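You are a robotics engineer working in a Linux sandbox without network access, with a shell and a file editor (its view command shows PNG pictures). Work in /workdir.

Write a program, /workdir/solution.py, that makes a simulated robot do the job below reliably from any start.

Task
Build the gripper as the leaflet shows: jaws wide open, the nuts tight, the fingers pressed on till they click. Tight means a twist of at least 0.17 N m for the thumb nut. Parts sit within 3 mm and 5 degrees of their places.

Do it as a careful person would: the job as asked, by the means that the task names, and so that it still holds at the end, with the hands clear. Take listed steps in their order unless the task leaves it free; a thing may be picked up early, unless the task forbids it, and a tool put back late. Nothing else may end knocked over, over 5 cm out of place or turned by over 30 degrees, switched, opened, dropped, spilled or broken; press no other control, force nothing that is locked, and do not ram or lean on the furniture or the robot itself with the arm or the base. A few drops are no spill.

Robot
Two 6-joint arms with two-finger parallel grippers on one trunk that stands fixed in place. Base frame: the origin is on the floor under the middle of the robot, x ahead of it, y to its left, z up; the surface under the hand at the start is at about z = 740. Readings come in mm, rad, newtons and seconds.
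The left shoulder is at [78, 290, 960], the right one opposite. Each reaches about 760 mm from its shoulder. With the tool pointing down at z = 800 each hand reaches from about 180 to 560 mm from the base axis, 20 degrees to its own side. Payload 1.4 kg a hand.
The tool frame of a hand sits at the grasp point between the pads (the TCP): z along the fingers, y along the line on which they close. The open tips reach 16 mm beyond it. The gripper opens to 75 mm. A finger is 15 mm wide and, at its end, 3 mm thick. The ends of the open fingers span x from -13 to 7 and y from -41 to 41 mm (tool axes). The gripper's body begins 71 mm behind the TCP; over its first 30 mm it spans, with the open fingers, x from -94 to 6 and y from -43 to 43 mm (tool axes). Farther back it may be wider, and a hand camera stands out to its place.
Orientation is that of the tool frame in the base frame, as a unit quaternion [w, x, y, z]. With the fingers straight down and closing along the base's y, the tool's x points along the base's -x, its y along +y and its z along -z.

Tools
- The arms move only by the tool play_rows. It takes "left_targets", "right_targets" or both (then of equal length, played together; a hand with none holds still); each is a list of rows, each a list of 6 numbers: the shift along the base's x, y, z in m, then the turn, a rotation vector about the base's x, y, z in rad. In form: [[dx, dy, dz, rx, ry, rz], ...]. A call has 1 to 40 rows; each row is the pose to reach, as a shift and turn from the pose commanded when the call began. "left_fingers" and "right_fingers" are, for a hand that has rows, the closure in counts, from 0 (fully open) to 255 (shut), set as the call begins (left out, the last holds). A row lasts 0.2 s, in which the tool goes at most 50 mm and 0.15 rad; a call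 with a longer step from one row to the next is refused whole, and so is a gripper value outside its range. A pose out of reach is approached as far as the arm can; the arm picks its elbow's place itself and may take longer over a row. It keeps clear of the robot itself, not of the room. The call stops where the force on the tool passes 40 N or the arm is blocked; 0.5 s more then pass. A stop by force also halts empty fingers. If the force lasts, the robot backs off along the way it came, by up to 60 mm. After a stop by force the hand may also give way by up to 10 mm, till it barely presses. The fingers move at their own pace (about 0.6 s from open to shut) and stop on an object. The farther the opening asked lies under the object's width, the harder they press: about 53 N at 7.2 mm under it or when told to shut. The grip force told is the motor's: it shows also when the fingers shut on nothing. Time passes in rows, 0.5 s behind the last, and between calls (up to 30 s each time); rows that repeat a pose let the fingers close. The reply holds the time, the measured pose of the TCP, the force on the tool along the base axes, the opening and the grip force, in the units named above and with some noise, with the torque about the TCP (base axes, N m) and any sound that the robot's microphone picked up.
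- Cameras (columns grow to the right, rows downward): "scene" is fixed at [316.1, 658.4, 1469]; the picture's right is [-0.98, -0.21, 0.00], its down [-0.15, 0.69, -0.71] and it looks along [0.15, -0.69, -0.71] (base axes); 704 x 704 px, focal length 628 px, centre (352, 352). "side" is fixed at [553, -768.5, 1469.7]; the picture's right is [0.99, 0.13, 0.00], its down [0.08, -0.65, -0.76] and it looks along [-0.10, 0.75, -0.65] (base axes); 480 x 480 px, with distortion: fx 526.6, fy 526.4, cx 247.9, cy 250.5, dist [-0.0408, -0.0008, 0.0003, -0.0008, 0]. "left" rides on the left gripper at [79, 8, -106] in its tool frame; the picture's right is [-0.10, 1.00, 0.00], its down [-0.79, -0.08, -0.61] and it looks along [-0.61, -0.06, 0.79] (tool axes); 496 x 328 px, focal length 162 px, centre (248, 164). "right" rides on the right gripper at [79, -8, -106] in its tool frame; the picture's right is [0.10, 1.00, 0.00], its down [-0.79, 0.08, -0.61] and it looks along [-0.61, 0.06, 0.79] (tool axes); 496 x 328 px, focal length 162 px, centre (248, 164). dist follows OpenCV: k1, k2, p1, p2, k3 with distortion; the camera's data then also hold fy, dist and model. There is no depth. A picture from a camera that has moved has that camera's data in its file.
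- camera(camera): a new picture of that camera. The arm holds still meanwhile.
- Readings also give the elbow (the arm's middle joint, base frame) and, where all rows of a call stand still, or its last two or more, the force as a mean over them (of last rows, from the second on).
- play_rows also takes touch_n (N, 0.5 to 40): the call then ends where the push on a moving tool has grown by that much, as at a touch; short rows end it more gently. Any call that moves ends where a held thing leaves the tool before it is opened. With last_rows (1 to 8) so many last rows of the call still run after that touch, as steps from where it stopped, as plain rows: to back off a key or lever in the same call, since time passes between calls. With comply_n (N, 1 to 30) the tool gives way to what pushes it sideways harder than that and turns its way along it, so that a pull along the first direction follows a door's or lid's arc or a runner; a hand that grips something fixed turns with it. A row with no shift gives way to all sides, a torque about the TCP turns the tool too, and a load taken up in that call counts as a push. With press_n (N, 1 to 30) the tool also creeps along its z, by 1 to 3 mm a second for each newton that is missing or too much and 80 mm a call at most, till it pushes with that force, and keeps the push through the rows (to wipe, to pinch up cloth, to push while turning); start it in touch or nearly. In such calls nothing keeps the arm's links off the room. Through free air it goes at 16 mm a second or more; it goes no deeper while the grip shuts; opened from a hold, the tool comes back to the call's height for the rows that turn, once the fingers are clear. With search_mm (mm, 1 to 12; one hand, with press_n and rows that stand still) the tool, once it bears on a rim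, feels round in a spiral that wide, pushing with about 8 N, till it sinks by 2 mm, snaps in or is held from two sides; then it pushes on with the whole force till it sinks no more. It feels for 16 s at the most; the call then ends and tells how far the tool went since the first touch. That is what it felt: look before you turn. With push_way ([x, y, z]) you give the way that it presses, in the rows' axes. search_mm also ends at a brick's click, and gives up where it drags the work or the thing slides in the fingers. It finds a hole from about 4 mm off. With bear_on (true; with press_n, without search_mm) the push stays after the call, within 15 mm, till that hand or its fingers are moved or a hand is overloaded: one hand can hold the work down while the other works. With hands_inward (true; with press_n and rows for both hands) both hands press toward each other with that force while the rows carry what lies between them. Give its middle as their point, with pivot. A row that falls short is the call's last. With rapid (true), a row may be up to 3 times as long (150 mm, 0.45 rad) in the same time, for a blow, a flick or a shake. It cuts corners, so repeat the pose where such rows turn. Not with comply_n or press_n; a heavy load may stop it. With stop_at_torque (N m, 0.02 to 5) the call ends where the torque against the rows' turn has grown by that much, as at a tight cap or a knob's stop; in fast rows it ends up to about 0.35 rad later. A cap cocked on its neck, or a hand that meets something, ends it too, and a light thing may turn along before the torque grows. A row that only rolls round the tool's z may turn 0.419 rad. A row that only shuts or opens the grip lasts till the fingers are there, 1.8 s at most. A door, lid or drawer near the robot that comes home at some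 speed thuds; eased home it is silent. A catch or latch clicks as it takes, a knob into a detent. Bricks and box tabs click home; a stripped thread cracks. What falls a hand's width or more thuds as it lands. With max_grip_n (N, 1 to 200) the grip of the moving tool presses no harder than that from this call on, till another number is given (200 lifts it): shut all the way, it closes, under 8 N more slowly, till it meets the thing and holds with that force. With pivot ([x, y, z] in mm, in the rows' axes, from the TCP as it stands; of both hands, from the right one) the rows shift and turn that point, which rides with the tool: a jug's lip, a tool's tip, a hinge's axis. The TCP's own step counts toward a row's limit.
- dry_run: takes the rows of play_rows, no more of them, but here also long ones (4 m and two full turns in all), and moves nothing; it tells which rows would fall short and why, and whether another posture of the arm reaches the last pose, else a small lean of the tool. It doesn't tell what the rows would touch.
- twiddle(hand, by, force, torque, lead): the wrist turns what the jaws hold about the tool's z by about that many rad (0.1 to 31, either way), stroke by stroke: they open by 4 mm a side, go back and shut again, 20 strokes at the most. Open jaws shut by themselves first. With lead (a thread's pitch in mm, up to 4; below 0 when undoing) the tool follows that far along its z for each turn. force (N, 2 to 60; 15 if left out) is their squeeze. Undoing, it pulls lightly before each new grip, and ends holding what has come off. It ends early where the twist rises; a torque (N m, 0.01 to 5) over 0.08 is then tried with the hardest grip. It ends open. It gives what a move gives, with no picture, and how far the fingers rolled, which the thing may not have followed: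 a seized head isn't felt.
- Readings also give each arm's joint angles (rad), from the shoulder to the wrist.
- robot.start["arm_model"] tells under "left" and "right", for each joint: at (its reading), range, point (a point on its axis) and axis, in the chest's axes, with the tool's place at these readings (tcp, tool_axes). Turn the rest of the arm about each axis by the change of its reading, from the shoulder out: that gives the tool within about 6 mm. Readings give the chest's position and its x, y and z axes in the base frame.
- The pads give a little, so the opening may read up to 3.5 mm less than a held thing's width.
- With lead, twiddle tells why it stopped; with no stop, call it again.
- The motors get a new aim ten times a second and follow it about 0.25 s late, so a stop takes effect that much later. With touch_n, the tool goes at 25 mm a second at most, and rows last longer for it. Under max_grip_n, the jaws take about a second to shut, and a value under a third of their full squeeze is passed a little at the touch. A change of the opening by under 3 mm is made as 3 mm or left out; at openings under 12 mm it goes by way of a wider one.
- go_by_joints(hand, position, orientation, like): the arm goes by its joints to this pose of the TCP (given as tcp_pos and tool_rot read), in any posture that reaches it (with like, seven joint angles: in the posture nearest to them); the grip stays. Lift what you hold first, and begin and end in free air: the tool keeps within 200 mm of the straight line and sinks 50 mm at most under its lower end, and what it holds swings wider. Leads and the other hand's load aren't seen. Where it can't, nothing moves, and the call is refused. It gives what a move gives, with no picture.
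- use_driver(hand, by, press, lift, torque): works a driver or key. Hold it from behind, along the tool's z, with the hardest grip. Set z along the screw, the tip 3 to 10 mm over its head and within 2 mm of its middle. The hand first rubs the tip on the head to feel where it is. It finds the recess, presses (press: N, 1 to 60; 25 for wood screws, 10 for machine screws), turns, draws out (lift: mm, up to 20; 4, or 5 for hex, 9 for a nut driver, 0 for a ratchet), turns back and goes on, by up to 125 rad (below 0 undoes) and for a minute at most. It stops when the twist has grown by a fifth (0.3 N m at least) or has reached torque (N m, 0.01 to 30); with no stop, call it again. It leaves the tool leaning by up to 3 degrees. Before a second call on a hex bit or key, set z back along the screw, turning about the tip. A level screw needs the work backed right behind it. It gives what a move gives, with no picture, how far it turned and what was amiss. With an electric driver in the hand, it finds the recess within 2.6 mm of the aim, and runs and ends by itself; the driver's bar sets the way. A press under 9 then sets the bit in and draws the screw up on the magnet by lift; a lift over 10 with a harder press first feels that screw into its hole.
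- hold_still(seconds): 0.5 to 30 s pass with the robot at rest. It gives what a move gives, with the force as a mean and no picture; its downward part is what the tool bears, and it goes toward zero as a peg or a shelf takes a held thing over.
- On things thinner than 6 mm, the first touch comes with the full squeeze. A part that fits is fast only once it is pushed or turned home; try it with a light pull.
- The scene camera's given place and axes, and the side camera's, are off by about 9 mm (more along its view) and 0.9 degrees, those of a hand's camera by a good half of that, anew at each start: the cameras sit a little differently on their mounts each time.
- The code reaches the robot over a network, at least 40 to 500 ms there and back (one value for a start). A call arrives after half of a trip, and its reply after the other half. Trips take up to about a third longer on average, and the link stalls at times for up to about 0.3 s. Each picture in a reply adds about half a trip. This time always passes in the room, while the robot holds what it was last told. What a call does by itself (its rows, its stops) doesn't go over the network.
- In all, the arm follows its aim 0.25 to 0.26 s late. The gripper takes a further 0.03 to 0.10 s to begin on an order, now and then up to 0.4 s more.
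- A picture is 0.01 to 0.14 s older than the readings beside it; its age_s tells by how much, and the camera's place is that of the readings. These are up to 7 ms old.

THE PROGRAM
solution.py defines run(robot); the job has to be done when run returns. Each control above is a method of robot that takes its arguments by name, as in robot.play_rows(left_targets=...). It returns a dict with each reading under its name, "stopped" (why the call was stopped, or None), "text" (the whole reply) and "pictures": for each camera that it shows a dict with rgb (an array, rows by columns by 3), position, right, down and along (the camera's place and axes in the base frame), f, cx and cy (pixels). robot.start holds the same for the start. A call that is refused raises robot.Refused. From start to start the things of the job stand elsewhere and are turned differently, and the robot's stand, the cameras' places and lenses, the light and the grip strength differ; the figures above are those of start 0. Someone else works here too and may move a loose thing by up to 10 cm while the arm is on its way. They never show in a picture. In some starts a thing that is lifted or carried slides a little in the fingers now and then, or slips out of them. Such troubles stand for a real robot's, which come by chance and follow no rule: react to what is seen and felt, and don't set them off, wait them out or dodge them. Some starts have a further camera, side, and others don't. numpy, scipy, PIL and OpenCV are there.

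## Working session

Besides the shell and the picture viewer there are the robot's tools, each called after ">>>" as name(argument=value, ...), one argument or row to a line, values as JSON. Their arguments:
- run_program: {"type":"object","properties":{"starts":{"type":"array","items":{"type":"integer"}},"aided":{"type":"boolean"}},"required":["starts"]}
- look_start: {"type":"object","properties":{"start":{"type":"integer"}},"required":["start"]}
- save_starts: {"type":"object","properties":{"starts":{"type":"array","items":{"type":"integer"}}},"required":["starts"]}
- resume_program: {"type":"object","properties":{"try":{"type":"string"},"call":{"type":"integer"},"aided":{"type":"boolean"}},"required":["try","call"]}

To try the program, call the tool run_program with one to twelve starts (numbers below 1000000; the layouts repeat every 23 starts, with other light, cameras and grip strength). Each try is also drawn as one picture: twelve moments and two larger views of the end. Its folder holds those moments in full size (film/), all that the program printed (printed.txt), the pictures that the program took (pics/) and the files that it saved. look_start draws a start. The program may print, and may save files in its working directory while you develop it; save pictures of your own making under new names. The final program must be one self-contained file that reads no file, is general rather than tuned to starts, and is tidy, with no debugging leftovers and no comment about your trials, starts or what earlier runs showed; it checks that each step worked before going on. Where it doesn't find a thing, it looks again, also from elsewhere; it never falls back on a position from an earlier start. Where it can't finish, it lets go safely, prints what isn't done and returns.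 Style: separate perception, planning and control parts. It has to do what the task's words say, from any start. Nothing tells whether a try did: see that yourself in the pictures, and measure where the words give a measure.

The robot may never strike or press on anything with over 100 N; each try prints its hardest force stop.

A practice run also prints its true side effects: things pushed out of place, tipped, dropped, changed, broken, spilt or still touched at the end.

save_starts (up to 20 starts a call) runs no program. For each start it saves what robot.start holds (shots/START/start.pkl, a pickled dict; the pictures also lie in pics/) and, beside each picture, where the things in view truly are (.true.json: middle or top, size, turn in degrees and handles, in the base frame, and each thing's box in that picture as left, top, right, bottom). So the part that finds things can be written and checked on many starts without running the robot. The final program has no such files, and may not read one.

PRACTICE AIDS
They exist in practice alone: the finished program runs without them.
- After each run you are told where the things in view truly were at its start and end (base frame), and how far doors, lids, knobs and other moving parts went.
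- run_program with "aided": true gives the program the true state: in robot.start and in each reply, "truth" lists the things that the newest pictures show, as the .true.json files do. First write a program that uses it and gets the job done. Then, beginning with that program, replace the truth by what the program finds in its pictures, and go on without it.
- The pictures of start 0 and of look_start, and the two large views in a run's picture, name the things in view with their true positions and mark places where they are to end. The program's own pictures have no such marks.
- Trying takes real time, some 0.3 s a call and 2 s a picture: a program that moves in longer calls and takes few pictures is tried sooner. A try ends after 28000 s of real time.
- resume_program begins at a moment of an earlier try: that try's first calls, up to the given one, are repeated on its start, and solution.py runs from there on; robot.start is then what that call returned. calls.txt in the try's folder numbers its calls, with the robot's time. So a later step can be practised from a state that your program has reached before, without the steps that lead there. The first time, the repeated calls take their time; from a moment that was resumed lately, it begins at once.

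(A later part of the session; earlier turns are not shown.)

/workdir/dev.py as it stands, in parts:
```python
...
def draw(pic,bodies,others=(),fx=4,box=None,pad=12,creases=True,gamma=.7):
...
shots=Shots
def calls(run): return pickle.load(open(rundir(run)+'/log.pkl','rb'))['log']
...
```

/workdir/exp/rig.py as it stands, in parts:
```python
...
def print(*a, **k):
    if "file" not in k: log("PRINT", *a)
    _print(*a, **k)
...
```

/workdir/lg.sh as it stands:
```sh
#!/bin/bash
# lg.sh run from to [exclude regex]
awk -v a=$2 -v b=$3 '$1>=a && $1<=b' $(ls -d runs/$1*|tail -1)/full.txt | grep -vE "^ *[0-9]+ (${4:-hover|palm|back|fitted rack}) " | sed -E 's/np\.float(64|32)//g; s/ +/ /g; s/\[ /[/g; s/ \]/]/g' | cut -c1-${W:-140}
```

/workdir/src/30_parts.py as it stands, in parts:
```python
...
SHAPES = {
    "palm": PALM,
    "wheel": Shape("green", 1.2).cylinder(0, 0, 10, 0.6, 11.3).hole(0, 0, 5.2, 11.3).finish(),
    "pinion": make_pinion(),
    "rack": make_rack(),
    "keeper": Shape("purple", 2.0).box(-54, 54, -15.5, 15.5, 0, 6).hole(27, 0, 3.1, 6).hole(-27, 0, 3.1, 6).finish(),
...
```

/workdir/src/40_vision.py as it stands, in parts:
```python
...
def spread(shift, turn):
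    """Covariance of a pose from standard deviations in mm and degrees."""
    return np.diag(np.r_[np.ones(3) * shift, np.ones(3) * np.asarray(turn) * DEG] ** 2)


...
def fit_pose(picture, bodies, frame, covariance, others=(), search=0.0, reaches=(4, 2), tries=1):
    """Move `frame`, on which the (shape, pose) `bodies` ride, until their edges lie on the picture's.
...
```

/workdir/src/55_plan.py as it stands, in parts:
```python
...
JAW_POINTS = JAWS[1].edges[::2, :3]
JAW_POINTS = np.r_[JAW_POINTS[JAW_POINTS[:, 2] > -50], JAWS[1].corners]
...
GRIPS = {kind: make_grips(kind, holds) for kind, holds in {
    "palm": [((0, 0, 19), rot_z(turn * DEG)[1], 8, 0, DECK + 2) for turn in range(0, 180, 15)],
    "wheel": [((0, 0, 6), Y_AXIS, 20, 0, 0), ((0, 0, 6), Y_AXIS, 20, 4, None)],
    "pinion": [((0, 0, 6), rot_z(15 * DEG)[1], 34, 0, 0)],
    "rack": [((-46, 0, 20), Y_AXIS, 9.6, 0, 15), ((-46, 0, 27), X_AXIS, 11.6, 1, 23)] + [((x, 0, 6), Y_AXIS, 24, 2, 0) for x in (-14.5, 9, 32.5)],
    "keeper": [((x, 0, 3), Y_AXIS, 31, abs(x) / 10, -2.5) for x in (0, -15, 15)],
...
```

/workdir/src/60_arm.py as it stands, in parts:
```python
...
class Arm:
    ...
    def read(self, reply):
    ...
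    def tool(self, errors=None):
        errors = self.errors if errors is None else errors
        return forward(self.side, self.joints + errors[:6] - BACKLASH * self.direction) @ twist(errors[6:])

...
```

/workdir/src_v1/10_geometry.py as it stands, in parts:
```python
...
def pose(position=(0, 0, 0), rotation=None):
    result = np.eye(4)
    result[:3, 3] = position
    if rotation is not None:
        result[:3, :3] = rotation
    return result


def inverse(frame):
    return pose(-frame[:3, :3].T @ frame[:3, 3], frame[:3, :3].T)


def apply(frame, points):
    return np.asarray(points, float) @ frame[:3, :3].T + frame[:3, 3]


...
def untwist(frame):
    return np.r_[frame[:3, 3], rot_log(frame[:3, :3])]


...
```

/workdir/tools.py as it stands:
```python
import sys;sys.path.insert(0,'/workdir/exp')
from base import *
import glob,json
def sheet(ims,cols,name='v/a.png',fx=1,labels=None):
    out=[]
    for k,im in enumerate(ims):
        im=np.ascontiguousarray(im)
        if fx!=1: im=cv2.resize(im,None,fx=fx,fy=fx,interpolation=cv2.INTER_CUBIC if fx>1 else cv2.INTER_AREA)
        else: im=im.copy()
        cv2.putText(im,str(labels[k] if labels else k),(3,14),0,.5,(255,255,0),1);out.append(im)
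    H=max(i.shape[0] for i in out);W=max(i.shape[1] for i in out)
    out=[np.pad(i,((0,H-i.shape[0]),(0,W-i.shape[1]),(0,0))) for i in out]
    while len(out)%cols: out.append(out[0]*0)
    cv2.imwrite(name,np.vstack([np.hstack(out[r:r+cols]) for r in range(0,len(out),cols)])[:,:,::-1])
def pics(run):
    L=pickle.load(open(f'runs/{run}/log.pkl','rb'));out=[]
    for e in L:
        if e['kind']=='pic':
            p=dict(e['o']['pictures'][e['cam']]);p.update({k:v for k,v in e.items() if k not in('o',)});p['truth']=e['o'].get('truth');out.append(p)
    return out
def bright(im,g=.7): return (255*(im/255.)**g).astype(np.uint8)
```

View /workdir/v/a.png

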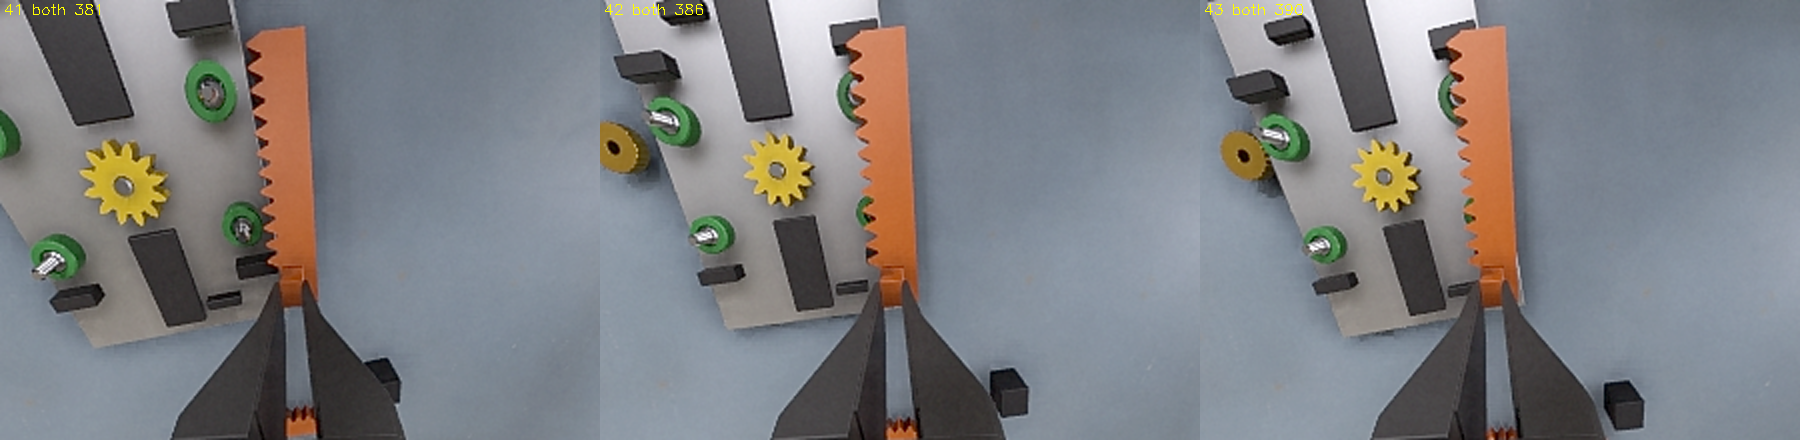

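```bash
cd /workdir && ./lg.sh 018_start7 373 382 xx; python3 - <<'EOF'
import sys;sys.argv=['']
from dev import *
L=calls('018_start7')
for e in L:
    if e['n']==143: print((np.array(e['kw']['left_targets'])*1000).round())
S=shots('018_start7')
for i in (39,41,42): print([ (t['name'],t['centre'],t['yaw']) for t in S.S[i]['truth'] if 'palm' in t['name'] or 'rack' in t['name']], S.S[i]['bodies'][0][1][:3,3])
EOF
```

```text
 373 landed 13.65 [0.3 -0. 1.3] [-0.1 -0.6 0.5]
 375 closed 9.2 9.6
 381 hover [-16.5 31.6 7.3 7. 4. -2.5]
 381 palm left 0.94 694 [-0.23 0.22 -0.55 0.01 0.25 -0.04]
 381 load 0.36 198 [0.08 -0.02 -0.53 0.01 0.23 0.54]
 381 slid? 0.79 253 [-2.5 0.1 14. -0.1 -13.1 0.8]
 381 pic 41 both
 381 fitted pinion 0.94 278 0.92 1.0 [-0.03 -0.07 -0.02 0.01 -0. -0.26]
 381 rack x 8.55
[[  3. -10. -12.  24.  18.  68.]
 [  6. -20. -11.  24.  17. 133.]
 [ 10. -30. -11.  23.  15. 198.]
 [ 14. -40. -10.  23.  13. 263.]
 [ 17. -50. -10.  22.  11. 328.]
 [ 20. -60.  -9.  21.   8. 393.]
 [ 24. -70.  -9.  20.   5. 458.]
 [ 27. -81.  -9.  19.   2. 523.]
 [ 30. -91.  -8.  18.  -2. 588.]
 [ 30. -91.  -8.  18.  -2. 588.]
 [ 29. -86. -19.  -3.  27. 579.]
 [ 29. -86. -25.  -9.  34. 578.]
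 [ 30. -85. -31. -15.  41. 576.]
 [ 30. -85. -37. -21.  48. 574.]
 [ 30. -85. -37. -21.  48. 574.]
 [ 30. -85. -37. -21.  48. 574.]]
[('gripper palm', [334.0, 36.0, 760.0], 15.0), ('toothed rack', [512.0, 141.0, 757.0], 100.0), ('toothed rack', [300.0, 176.0, 757.0], 162.0)] [329.558  35.153 740.   ]
[('gripper palm', [334.0, 36.0, 760.0], 15.0), ('toothed rack', [512.0, 141.0, 757.0], 100.0), ('toothed rack', [324.0, 106.0, 773.0], -171.0)] [325.991  31.431 740.   ]
[('gripper palm', [336.0, 32.0, 760.0], 15.0), ('toothed rack', [512.0, 141.0, 757.0], 100.0), ('toothed rack', [333.0, 87.0, 796.0], -168.0)] [326.005  29.147 740.   ]
```

```bash
cd /workdir && grep -E " pic " runs/018_start22/full.txt | awk '$1>=300 && $1<=400' | tr '\n' ' '; python3 - <<'EOF'
import sys;sys.argv=['']
from dev import *
S=shots('018_start22')
ims=[]
for i,s in enumerate(S.S):
    if 300<s['time']<400 and s['tag'] in('both','load'):
        s=S[i];tool=s['hand'][2];k,f=s['bodies'][-1]
        print(i,k,'tips z',apply(tool,JAW_POINTS)[:,2].min(),'part z',f[2,3],[t['centre'] for t in s['truth'] if t['name'] in('pinion',)],untwist(inverse(tool)@f)[:3])
        ims.append(draw(s['pic'],s['B'][-1:],fx=3,box=(160,90,340,220)))
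sheet(ims,3)
EOF
```

```text
 303 pic 41 part  320 pic 42 both  328 pic 43 verify  333 pic 44 part  352 pic 45 both  360 pic 46 verify  372 pic 47 part  393 pic 48 load 42 pinion tips z 782.1953996684186 part z 782.2018056010677 [[359.0, 0.0, 788.0]] [ 9.789 -0.191 13.713]
45 rack tips z 787.4368836630047 part z 772.7349851430444 [[355.0, 0.0, 758.0]] [-44.663   0.055  31.055]
48 rack tips z 800.1306072506945 part z 773.9430080310965 [[355.0, 0.0, 758.0]] [17.094 46.36  39.531]
```

View /workdir/v/a.png

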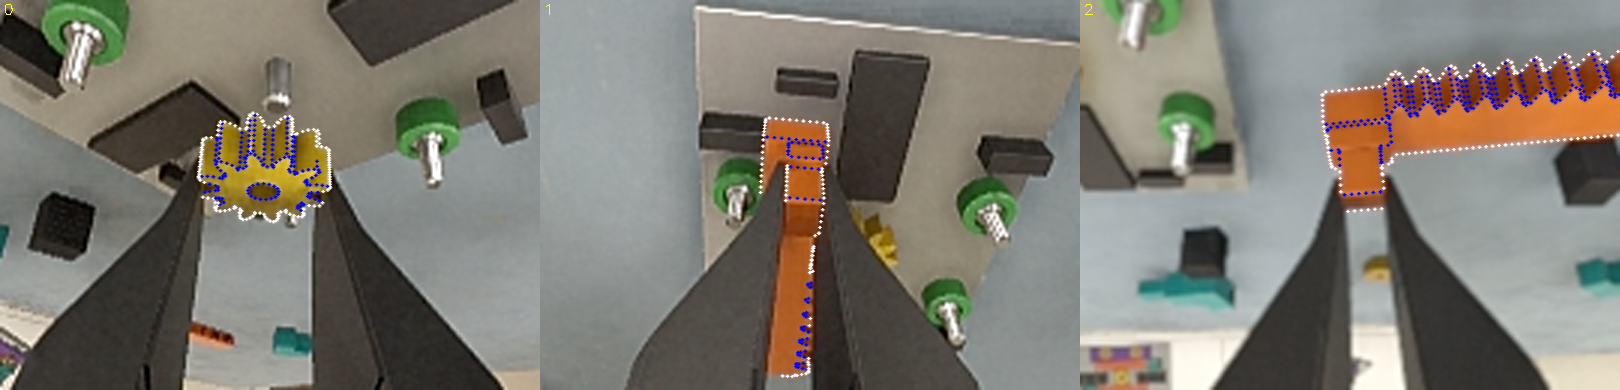

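```bash
cd /workdir && python3 - <<'EOF'
import sys;sys.argv=['']
from dev import *
for g in GRIPS['pinion'][:23:4]: print(round(math.degrees(math.acos(-g.tool[2,2]*.99999))),inverse(g.tool)[:3,3],apply(g.tool,JAW_POINTS)[:,2].min())
S=shots('018_start22');s=S[42];tool=s['hand'][2];print(tool,s['bodies'][-1][1],JAW_POINTS[JAW_POINTS[:,2]>14])
EOF
```

```text
55 [ 6.258  0.    15.232] 0.0
35 [ 4.035  0.    16.976] 0.0
15 [ 1.21   0.    16.883] 0.0
5 [-0.966 -0.    15.822] 0.0
25 [-2.989  0.    15.838] 0.0
45 [-4.55  0.   14.55] 0.0
[[ -0.603  -0.738   0.302 349.607]
 [ -0.661   0.675   0.328   5.153]
 [ -0.445  -0.002  -0.895 798.839]
 [  0.      0.      0.      1.   ]] [[  0.46   -0.888  -0.014 347.976]
 [  0.888   0.46   -0.013   3.044]
 [  0.017  -0.006   1.    782.202]
 [  0.      0.      0.      1.   ]] [[-2.312  0.    15.6  ]
 [ 2.438  0.    15.6  ]
 [ 6.     0.    14.44 ]
 [ 6.     2.93  14.44 ]
 [ 2.438  2.7   15.6  ]
 [-2.312  2.7   15.6  ]
 [-4.442  0.    14.633]
 [ 6.     0.    15.6  ]
 [ 6.     2.7   15.6  ]
 [-3.5    2.7   15.6  ]
 [-3.5    0.    15.6  ]]
```

```bash
cd /workdir && python3 - <<'EOF'
import sys;sys.argv=['']
from dev import *
S=shots('018_start22');s=S[42];tool=s['hand'][2];pic=s['pic'];L=inverse(tool)@s['bodies'][-1][1]
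print(apply(L,[(0,0,0),(0,0,6)]))
for d in((0,0,0),(2.8,0,7.3),(-7.2,0,3.5)):
    f=fit_pose(pic,[(SHAPES['pinion'],pose(d)@L)],tool,spread(.01,.01),reaches=(2,));print(d,f.agreement)
print(open('runs/018_start22/full.txt').read().split(' 299 ')[-1][:1200])
EOF
```

```text
[[ 9.789 -0.191 13.713]
 [ 7.217 -0.191  8.293]]
(0, 0, 0) 0.9797297297297297
(2.8, 0, 7.3) 0.3057324840764331
(-7.2, 0, 3.5) 0.2773109243697479
== pinion right 2.13 tilt [25, 25] 34 [ 613.1 -102.   740. ] [345.7   3.7 752. ]
 303 hover [ 1.8 -0.7 -5.2 -0.1  0.4 -0.1]
 303 pic 41 part
 303 part pinion 0.96 185 [ 3.2  0.9  1.   0.  -0.2  0.7]
 308 landed -1.73 [ 2.  -0.6 -1. ] [-0.3 -1.2  7. ]
 311 landed -0.01 [-1.5  0.4  0.7] [ 0.1 -0.8  6.6]
 313 closed 32.5 34
 320 hover [ 2.3 -0.1 -0.4 -0.  -0.1 -0. ]
 320 palm right 0.91 635 [ 0.69 -0.54 -0.27 -0.3  -0.13  0.  ]
 320 load 0.34 150 [-1.4  0.  -0.2  0.   0.2 -0. ]
 320 slid? 0.99 146 [-2.8 -0.2 -7.3 -0.  -1.  -0. ]
 320 pic 42 both
 323 peck [ 0.7  1.4  1.5  0.5 -0.3  0. ] [ 1.1 -0.8  1.2]
 324 lowered 6 [-0.5 -2.8 -0.3 -0.6  0.3 -0.1] [-1.1 -2.4 10.7]
 328 palm right 0.96 735 [-1.6  0.5  0.5 -0.3 -0.1 -0.2]
 328 fitted pinion 0.96 202 0.93 1.0 [-0.11 -0.19 -0.01  0.   -0.01  0.47]
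 328 pic 43 verify
 328 -- checkpoint 147 ['rack'] cpu 33
 328 == rack right 0.06 tilt [0, 0] 9.6 [503.  -93.3 740. ] [337.5 -21.  752. ]
 333 hover [ 2.3  0.8 -0.1  0.1 -0.3  0.1]
 333 pic 44 part
 333 part rack 0.99 199 [-0.51 -0.37 -0.79  0.02  0.06  0.34]
 337 landed 16.85 [-1.9  0.6 -1.8] [0.4 0.1 0.7]
 340 landed 17.25 [-1.9 -1.1 -2.3] [-0.3  0.4  1.1]
 343 landed 16.93 [-1.7  1.1 -1.9] 
```

```bash
cd /workdir && ls && wc -l src/*
```

```text
build.py
dev.py
exp
fake.py
leaf.py
lg.sh
models0.py
pics
refit.py
runs
shots
show.py
solution.py
src
src_v1
start0
t1.py
t10.py
t11.py
t12.py
t13.py
t14.py
t15.py
t16.py
t17.py
t18.py
t19.py
t2.py
t20.py
t21.py
t22.py
t23.py
t24.py
t25.py
t26.py
t27.py
t28.py
t29.py
t3.py
t30.py
t31.py
t32.py
t33.py
t34.py
t4.py
t5.py
t6.py
t7.py
t8.py
t9.py
tm.py
tools.py
truth.py
v
    96 src/10_geometry.py
   139 src/20_shape.py
   128 src/30_parts.py
    66 src/35_kinematics.py
   232 src/40_vision.py
   132 src/45_detect.py
   214 src/50_world.py
   293 src/55_plan.py
   156 src/60_arm.py
   231 src/70_skills.py
   204 src/75_fitting.py
   194 src/80_job.py
  2085 total
```

```bash
cd /workdir && cat src/10_geometry.py src/20_shape.py src/30_parts.py
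```

```text
import itertools
import math

import cv2
import numpy as np
from scipy.linalg import block_diag
from scipy.spatial.transform import Rotation

# ======================================================================================
# Geometry: poses are 4x4 matrices, lengths are in mm, angles in rad.
# ======================================================================================

TABLE_Z = 740.0
UP = np.array([0.0, 0.0, 1.0])
DEG = math.pi / 180
norm = np.linalg.norm


def rot_x(a):
    c, s = math.cos(a), math.sin(a)
    return np.array([[1, 0, 0], [0, c, -s], [0, s, c]])


def rot_y(a):
    c, s = math.cos(a), math.sin(a)
    return np.array([[c, 0, s], [0, 1, 0], [-s, 0, c]])


def rot_z(a):
    c, s = math.cos(a), math.sin(a)
    return np.array([[c, -s, 0], [s, c, 0], [0, 0, 1]])


def rot_exp(vector):
    return cv2.Rodrigues(np.asarray(vector, float))[0]


def rot_log(matrix):
    return Rotation.from_matrix(matrix).as_rotvec()


def pose(position=(0, 0, 0), rotation=None):
    result = np.eye(4)
    result[:3, 3] = position
    if rotation is not None:
        result[:3, :3] = rotation
    return result


def inverse(frame):
    return pose(-frame[:3, :3].T @ frame[:3, 3], frame[:3, :3].T)


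def apply(frame, points):
    return np.asarray(points, float) @ frame[:3, :3].T + frame[:3, 3]


def shifted(frame, offset):
    return pose(frame[:3, 3] + offset, frame[:3, :3])


def raised(frame, height):
    return shifted(frame, UP * height)


def twist(vector):
    """The pose made of a shift (first three numbers) and a rotation vector."""
    return pose(vector[:3], rot_exp(vector[3:]))


def untwist(frame):
    return np.r_[frame[:3, 3], rot_log(frame[:3, :3])]


def blend(start, end, share):
    turn = rot_log(end[:3, :3] @ start[:3, :3].T)
    return pose(start[:3, 3] + (end[:3, 3] - start[:3, 3]) * share, rot_exp(turn * share) @ start[:3, :3])


def heading(vector):
    return math.atan2(vector[1], vector[0])


def wrap(angle, period=2 * math.pi):
    return (angle + period / 2) % period - period / 2


def gap(first, second):
    """Horizontal distance between two poses."""
    return norm(first[:2, 3] - second[:2, 3])


def ramp(value, low, high):
    return np.clip((value - low) / (high - low), 0, 1)


# ======================================================================================
# Shapes: unions of prisms and upright cylinders that can be ray-cast and outlined.
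# ======================================================================================

MATERIALS = ("table", "steel", "plate", "gripper", "dark", "green", "yellow", "orange", "purple", "teal")
MATERIAL = {name: index for index, name in enumerate(MATERIALS)}
MAX_PLANES = 8


class Shape:
    def __init__(self, material, spacing=1.5):
        self.material, self.spacing = material, spacing
        self._prisms, self._cylinders, self._edges = [], [], []
        self.solids = []

    def _count(self, length, spacing):
        return max(1, int(length / spacing + 0.377))

    def _add_edge(self, start, end, material):
        length = norm(end - start)
        count = self._count(length, self.spacing)
        for share in (np.arange(count) + 0.5) / count:
            self._edges.append(np.r_[start + (end - start) * share, (end - start) / length, material])

    def _add_circle(self, x, y, radius, z, material):
        count = self._count(2 * math.pi * radius, self.spacing)
        for angle in np.arange(count) * 2 * math.pi / count:
            c, s = math.cos(angle), math.sin(angle)
            self._edges.append(np.array([x + radius * c, y + radius * s, z, -s, c, 0, material]))

    def loft(self, bottom, top, material=None):
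        """The convex solid between two polygons whose corners correspond."""
        material = MATERIAL[material or self.material]
        bottom, top = np.array(bottom, float), np.array(top, float)
        middle, planes = (bottom.mean(0) + top.mean(0)) / 2, []
        faces = [bottom[:3], top[:3]] + [(bottom[i - 1], bottom[i], top[i]) for i in range(len(top))]
        for a, b, c in faces:
            normal = np.cross(b - a, c - a)
            normal *= np.sign(normal @ (a - middle)) / norm(normal)
            planes.append(np.r_[normal, normal @ a])
        for i in range(len(top)):
            for start, end in ((top[i - 1], top[i]), (bottom[i - 1], bottom[i]), (bottom[i], top[i])):
                self._add_edge(start, end, material)
        self._prisms.append((planes + planes[:1] * (MAX_PLANES - len(planes)), material))
        self.solids.append((np.r_[bottom, top], material))
        return self

    def prism(self, polygon, low, high, frame=np.eye(4), material=None):
        """A convex polygon, drawn out along the z axis of `frame`."""
        return self.loft(*(apply(frame, [(x, y, z) for x, y in polygon]) for z in (low, high)), material)

    def box(self, x0, x1, y0, y1, z0, z1, **options):
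        return self.prism([(x0, y0), (x1, y0), (x1, y1), (x0, y1)], z0, z1, **options)

    def cylinder(self, x, y, radius, low, high, material=None):
        material = MATERIAL[material or self.material]
        self._cylinders.append((x, y, radius, low, high, material))
        for z in (low, high):
            self._add_circle(x, y, radius, z, material)
        corners = [(x + radius * math.cos(a), y + radius * math.sin(a), z) for a in np.arange(16) * math.pi / 8 for z in (low, high)]
        self.solids.append((np.array(corners), material))
        return self

    def hole(self, x, y, radius, z):
        """The rim of a bore; it is outlined but hides nothing."""
        self._add_circle(x, y, radius, z, -1)
        return self

    def finish(self):
        self.planes = np.array([p for p, _ in self._prisms]).reshape(-1, MAX_PLANES, 4)
        self.cylinders = np.array(self._cylinders).reshape(-1, 6)
        self.materials = np.array([m for _, m in self._prisms] + [c[5] for c in self._cylinders])
        self.edges, self.corners = np.array(self._edges), np.concatenate([corners for corners, _ in self.solids])
        self.low, self.high = self.corners.min(0), self.corners.max(0)
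        self.middle = (self.low + self.high) / 2
        self.radius = norm(self.corners - self.middle, axis=1).max() + 1
        return self

    def outline(self, eye):
        """Rows of point, direction and material along all edges, with the cylinders' contours as seen from `eye`."""
        rows = [self.edges]
        for x, y, radius, low, high, material in self.cylinders:
            towards = eye[:2] - (x, y)
            spread = math.acos(min(1, radius / max(norm(towards), 1e-6)))
            count = self._count(high - low, self.spacing)
            for angle in (heading(towards) + spread, heading(towards) - spread):
                line = np.tile([x + radius * math.cos(angle), y + radius * math.sin(angle), 0, 0, 0, 1, material], (count, 1))
                line[:, 2] = low + (high - low) * (np.arange(count) + 0.5) / count
                rows.append(line)
        return np.concatenate(rows)

    def cast(self, eye, rays, shrink=0.0):
        """For rays from `eye`: the multiple of each ray at which it first hits, and the material and normal there."""
        depths, normals = [], []
        if len(self.planes):
            along = (rays @ self.planes[:, :, :3].reshape(-1, 3).T).reshape(len(rays), -1, MAX_PLANES)
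            along[np.abs(along) < 1e-9] = 1e-9
            cross = (self.planes[:, :, 3] - shrink - self.planes[:, :, :3] @ eye) / along
            entries = np.where(along < 0, cross, -np.inf)
            enter, leave = entries.max(2), np.where(along > 0, cross, np.inf).min(2)
            depths.append(np.where((enter < leave) & (enter > 0), enter, np.inf))
            normals.append(self.planes[np.arange(len(self.planes)), entries.argmax(2), :3])
        if len(self.cylinders):
            offset, radius = eye[:2] - self.cylinders[:, :2], self.cylinders[:, 2] - shrink
            a = (rays[:, :2] ** 2).sum(1)[:, None] + 1e-12
            b = rays[:, :2] @ offset.T
            square = b * b - a * ((offset ** 2).sum(1) - radius ** 2)
            root = np.sqrt(np.maximum(square, 0))
            caps = (self.cylinders[:, 3:5] + (shrink, -shrink) - eye[2]) / (rays[:, 2, None, None] + 1e-12)
            wall = (-b - root) / a
            enter, leave = np.maximum(wall, caps.min(2)), np.minimum((-b + root) / a, caps.max(2))
            depths.append(np.where((square > 0) & (enter < leave) & (enter > 0), enter, np.inf))
            normal = np.zeros(enter.shape + (3,))
            normal[..., :2] = (offset + wall[..., None] * rays[:, None, :2]) / radius[:, None]
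            normal[enter > wall] = UP
            normals.append(normal)
        depths, normals = np.concatenate(depths, 1), np.concatenate(normals, 1)
        rows, first = np.arange(len(rays)), depths.argmin(1)
        return depths[rows, first], self.materials[first], normals[rows, first]


def cast_rays(bodies, eye, rays, shrink=0.0):
    """Ray-cast a list of (shape, pose): depth, material, normal and index of the body hit (-1 for none)."""
    depth, material = np.full(len(rays), np.inf), np.zeros(len(rays), int)
    normal, owner = np.zeros((len(rays), 3)), np.full(len(rays), -1)
    units = rays / norm(rays, axis=1)[:, None]
    for index, (shape, frame) in enumerate(bodies):
        centre = apply(frame, shape.middle) - eye
        near = np.flatnonzero(centre @ centre - np.maximum(units @ centre, 0) ** 2 < shape.radius ** 2)
        if not len(near):
            continue
        hit, kind, facing = shape.cast(apply(inverse(frame), eye), rays[near] @ frame[:3, :3], shrink)
        closer = hit < depth[near]
        rows = near[closer]
        depth[rows], material[rows], owner[rows] = hit[closer], kind[closer], index
        normal[rows] = facing[closer] @ frame[:3, :3].T
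    return depth, material, normal, owner


# ======================================================================================
# The kit and the hand. A part's frame lies in the middle of its underside as assembled.
# ======================================================================================

DECK = 12.0
STUDS = [(-27.0, -46.25), (27.0, -46.25), (27.0, 46.25), (-27.0, 46.25)]
HALF_TURN = pose(rotation=rot_z(math.pi))
TOOTH_PITCH = 2.5 * math.pi


def make_palm():
    shape = Shape("dark", 2.0).box(-88, 88, -62, 62, 0, DECK, material="plate")
    shape.cylinder(0, 0, 4, DECK, DECK + 13.5, "steel")
    for frame in (np.eye(4), HALF_TURN):
        shape.box(24, 80, -12, 12, DECK, DECK + 4, frame=frame)
        shape.box(65.8, 72, 16.25, 35.75, DECK, DECK + 7.1, frame=frame)
        shape.box(46, 54, 38.1, 60, DECK, DECK + 12, frame=frame)
        shape.box(-54, -46, 38.1, 60, DECK, DECK + 12, frame=frame)
    for x, y in STUDS:
        shape.cylinder(x, y, 5, DECK, DECK + 12, "steel").cylinder(x, y, 3, DECK + 12, 39.7, "steel")
    return shape.finish()


def make_pinion():
    shape = Shape("yellow").cylinder(0, 0, 12, 0, 12).hole(0, 0, 4.1, 12)
    tooth = [(11.7, -2.1), (15, -1.9), (17.5, -0.6), (17.5, 0.6), (15, 1.9), (11.7, 2.1)]
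    for i in range(12):
        shape.prism(tooth, 0, 12, pose(rotation=rot_z(i * 30 * DEG)))
    return shape.finish()


def make_rack():
    shape = Shape("orange", 2.0).box(-56, 56, -12, 6.5, 0, 12)
    shape.box(-55, -37, -4.8, 4.8, 12, 20).box(-51.8, -40.2, -4.8, 4.8, 20, 34.8)
    for x in -34.2 + TOOTH_PITCH * np.arange(12):
        shape.prism([(x - 3.3, 6.5), (x + 3.3, 6.5), (x + 0.8, 12), (x - 0.8, 12)], 0, 12)
    return shape.finish()


def make_finger():
    shape = Shape("teal").box(-10, 10, -21, -4.1, 0, 19).box(-5.8, 5.8, 4, 20, 38.2, 61)
    upright = pose(rotation=np.array([[0, 0, 1], [1, 0, 0], [0, 1, 0]]))
    return shape.prism([(-4.1, 0), (21, 0), (21, 38.2), (2.9, 38.2), (-4.1, 19)], -10, 10, upright).finish()


def make_jaw(side):
    """One finger of the robot's hand; its gripping face is the plane y = 0."""
    shape = Shape("gripper", 2.5)
    levels = [(15.6, -3.5, 2.7), (4, -14.8, 5), (-8.8, -23, 6.85), (-49.4, -50.7, 23.65), (-62.4, -60, 23.8)]
    rings = [[(6, 0, z), (6, side * thick, z), (back, side * thick, z), (back, 0, z)] for z, back, thick in levels]
    for lower, upper in zip(rings, rings[1:]):
        shape.loft(lower, upper)
    return shape.finish()


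PALM = make_palm()
PALM_SURROUND = Shape("steel", 50).box(-96, 96, -70, 70, 0, 30).finish()
STAND = Shape("steel", 3).box(-42, -34, -46, 46, 0, 9).box(34, 42, -46, 46, 0, 9).box(-34, 34, -5, 5, 0, 4).finish()
SHAPES = {
    "palm": PALM,
    "wheel": Shape("green", 1.2).cylinder(0, 0, 10, 0.6, 11.3).hole(0, 0, 5.2, 11.3).finish(),
    "pinion": make_pinion(),
    "rack": make_rack(),
    "keeper": Shape("purple", 2.0).box(-54, 54, -15.5, 15.5, 0, 6).hole(27, 0, 3.1, 6).hole(-27, 0, 3.1, 6).finish(),
    "nut": Shape("yellow", 1.2).cylinder(0, 0, 12, 4.5, 13.9).cylinder(0, 0, 6.8, 0, 4.5).hole(0, 0, 3.1, 13.9).finish(),
    "finger": make_finger(),
    "pad": Shape("dark").box(-10, 10, -12, 12, 0, 27.5).finish(),
}
STAND_HEIGHT, STAND_OFFSET = 9.0, 30.5


def rest(kind, rotation, lift=0.0):
    """The pose of a part that lies on the table with its middle over the origin."""
    corners = SHAPES[kind].corners @ rotation.T
    middle = rotation @ SHAPES[kind].middle
    return pose((-middle[0], -middle[1], TABLE_Z + lift - min(0, corners[:, 2].min())), rotation)


UPRIGHT, ON_FRONT, ON_BACK = np.eye(3), rot_x(-math.pi / 2), rot_x(math.pi / 2)
ON_LEFT, ON_RIGHT, UPSIDE_DOWN = rot_y(-math.pi / 2), rot_y(math.pi / 2), rot_x(math.pi)
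FULL, HALF = 2 * math.pi, math.pi

# The ways in which each part can lie, upright first, each with the turn about the vertical after which it looks the same (0: round).
RESTS = {
    "palm": [(rest("palm", UPRIGHT), HALF)],
    "wheel": [(rest("wheel", UPRIGHT), 0), (rest("wheel", ON_BACK), HALF)],
    "pinion": [(rest("pinion", UPRIGHT), 30 * DEG)],
    "rack": [(rest("rack", way), FULL) for way in (UPRIGHT, ON_BACK, ON_FRONT)],
    "keeper": [(rest("keeper", UPRIGHT), HALF), (rest("keeper", UPRIGHT, STAND_HEIGHT), HALF)],
    "nut": [(rest("nut", UPRIGHT), 0), (rest("nut", UPSIDE_DOWN), 0), (rest("nut", ON_BACK), FULL)],
    "finger": [(rest("finger", way), FULL) for way in (UPRIGHT, ON_LEFT, ON_RIGHT, ON_FRONT)],
    "pad": [(rest("pad", way), HALF) for way in (UPRIGHT, ON_LEFT, ON_BACK)],
}
# The rests in which the kit is laid out, where that is not upright on the table.
USUAL_RESTS = {"keeper": (1,), "finger": (1, 2)}

# The leaflet's steps in their order, and the places of the parts: in the palm's frame, or in that of the part that bears them.
COUNTS = {"wheel": 4, "pinion": 1, "rack": 2, "keeper": 2, "nut": 4, "finger": 2, "pad": 2}
RACK_STOP = 9.8
RACK_PLACE = pose((RACK_STOP - 1.3, 24.5, DECK), HALF_TURN[:3, :3])
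PLACES = {
    "wheel": [pose((x, y, DECK)) for x, y in STUDS],
    "pinion": [pose((0, 0, DECK), rot_z(2 * DEG))],
    "rack": [RACK_PLACE, HALF_TURN @ RACK_PLACE],
    "keeper": [pose((0, y, 24.7)) for _, y in STUDS[::2]],
    "nut": [pose((x, y, 30.7)) for x, y in STUDS],
}
BEARERS = {"finger": ("rack", pose((-46, 12.5, 20))), "pad": ("finger", pose((0, 12, 38.2)))}


def turns(count):
    return [pose(rotation=rot_z(2 * math.pi * i / count)) for i in range(count)]


# The turns in a part's own frame after which it is the same part.
SYMMETRIES = {kind: turns(count) for kind, count in dict(palm=2, wheel=24, pinion=12, rack=1, keeper=2, nut=24, finger=1, pad=2).items()}

JAWS = {side: make_jaw(side) for side in (1, -1)}
SLIDES = {side: Shape("gripper", 2.5).box(-30, 6, *sorted((23.8 * side, -34.8 * side)), -69.7, -63.1).finish() for side in (1, -1)}
HAND_BODY = Shape("steel").box(-94, -2, -60, 60, -125, -72).finish()


def hand_bodies(side, opening, tool=np.eye(4)):
    """The parts of a hand that its own camera sees; `side` is 1 for the left hand and -1 for the right."""
    jaws = [(JAWS[s], tool @ pose((0, s * opening / 2, 0))) for s in (1, -1)]
    return jaws + [(SLIDES[side], tool @ pose((0, side * opening / 2, 0))), (HAND_BODY, tool)]
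```

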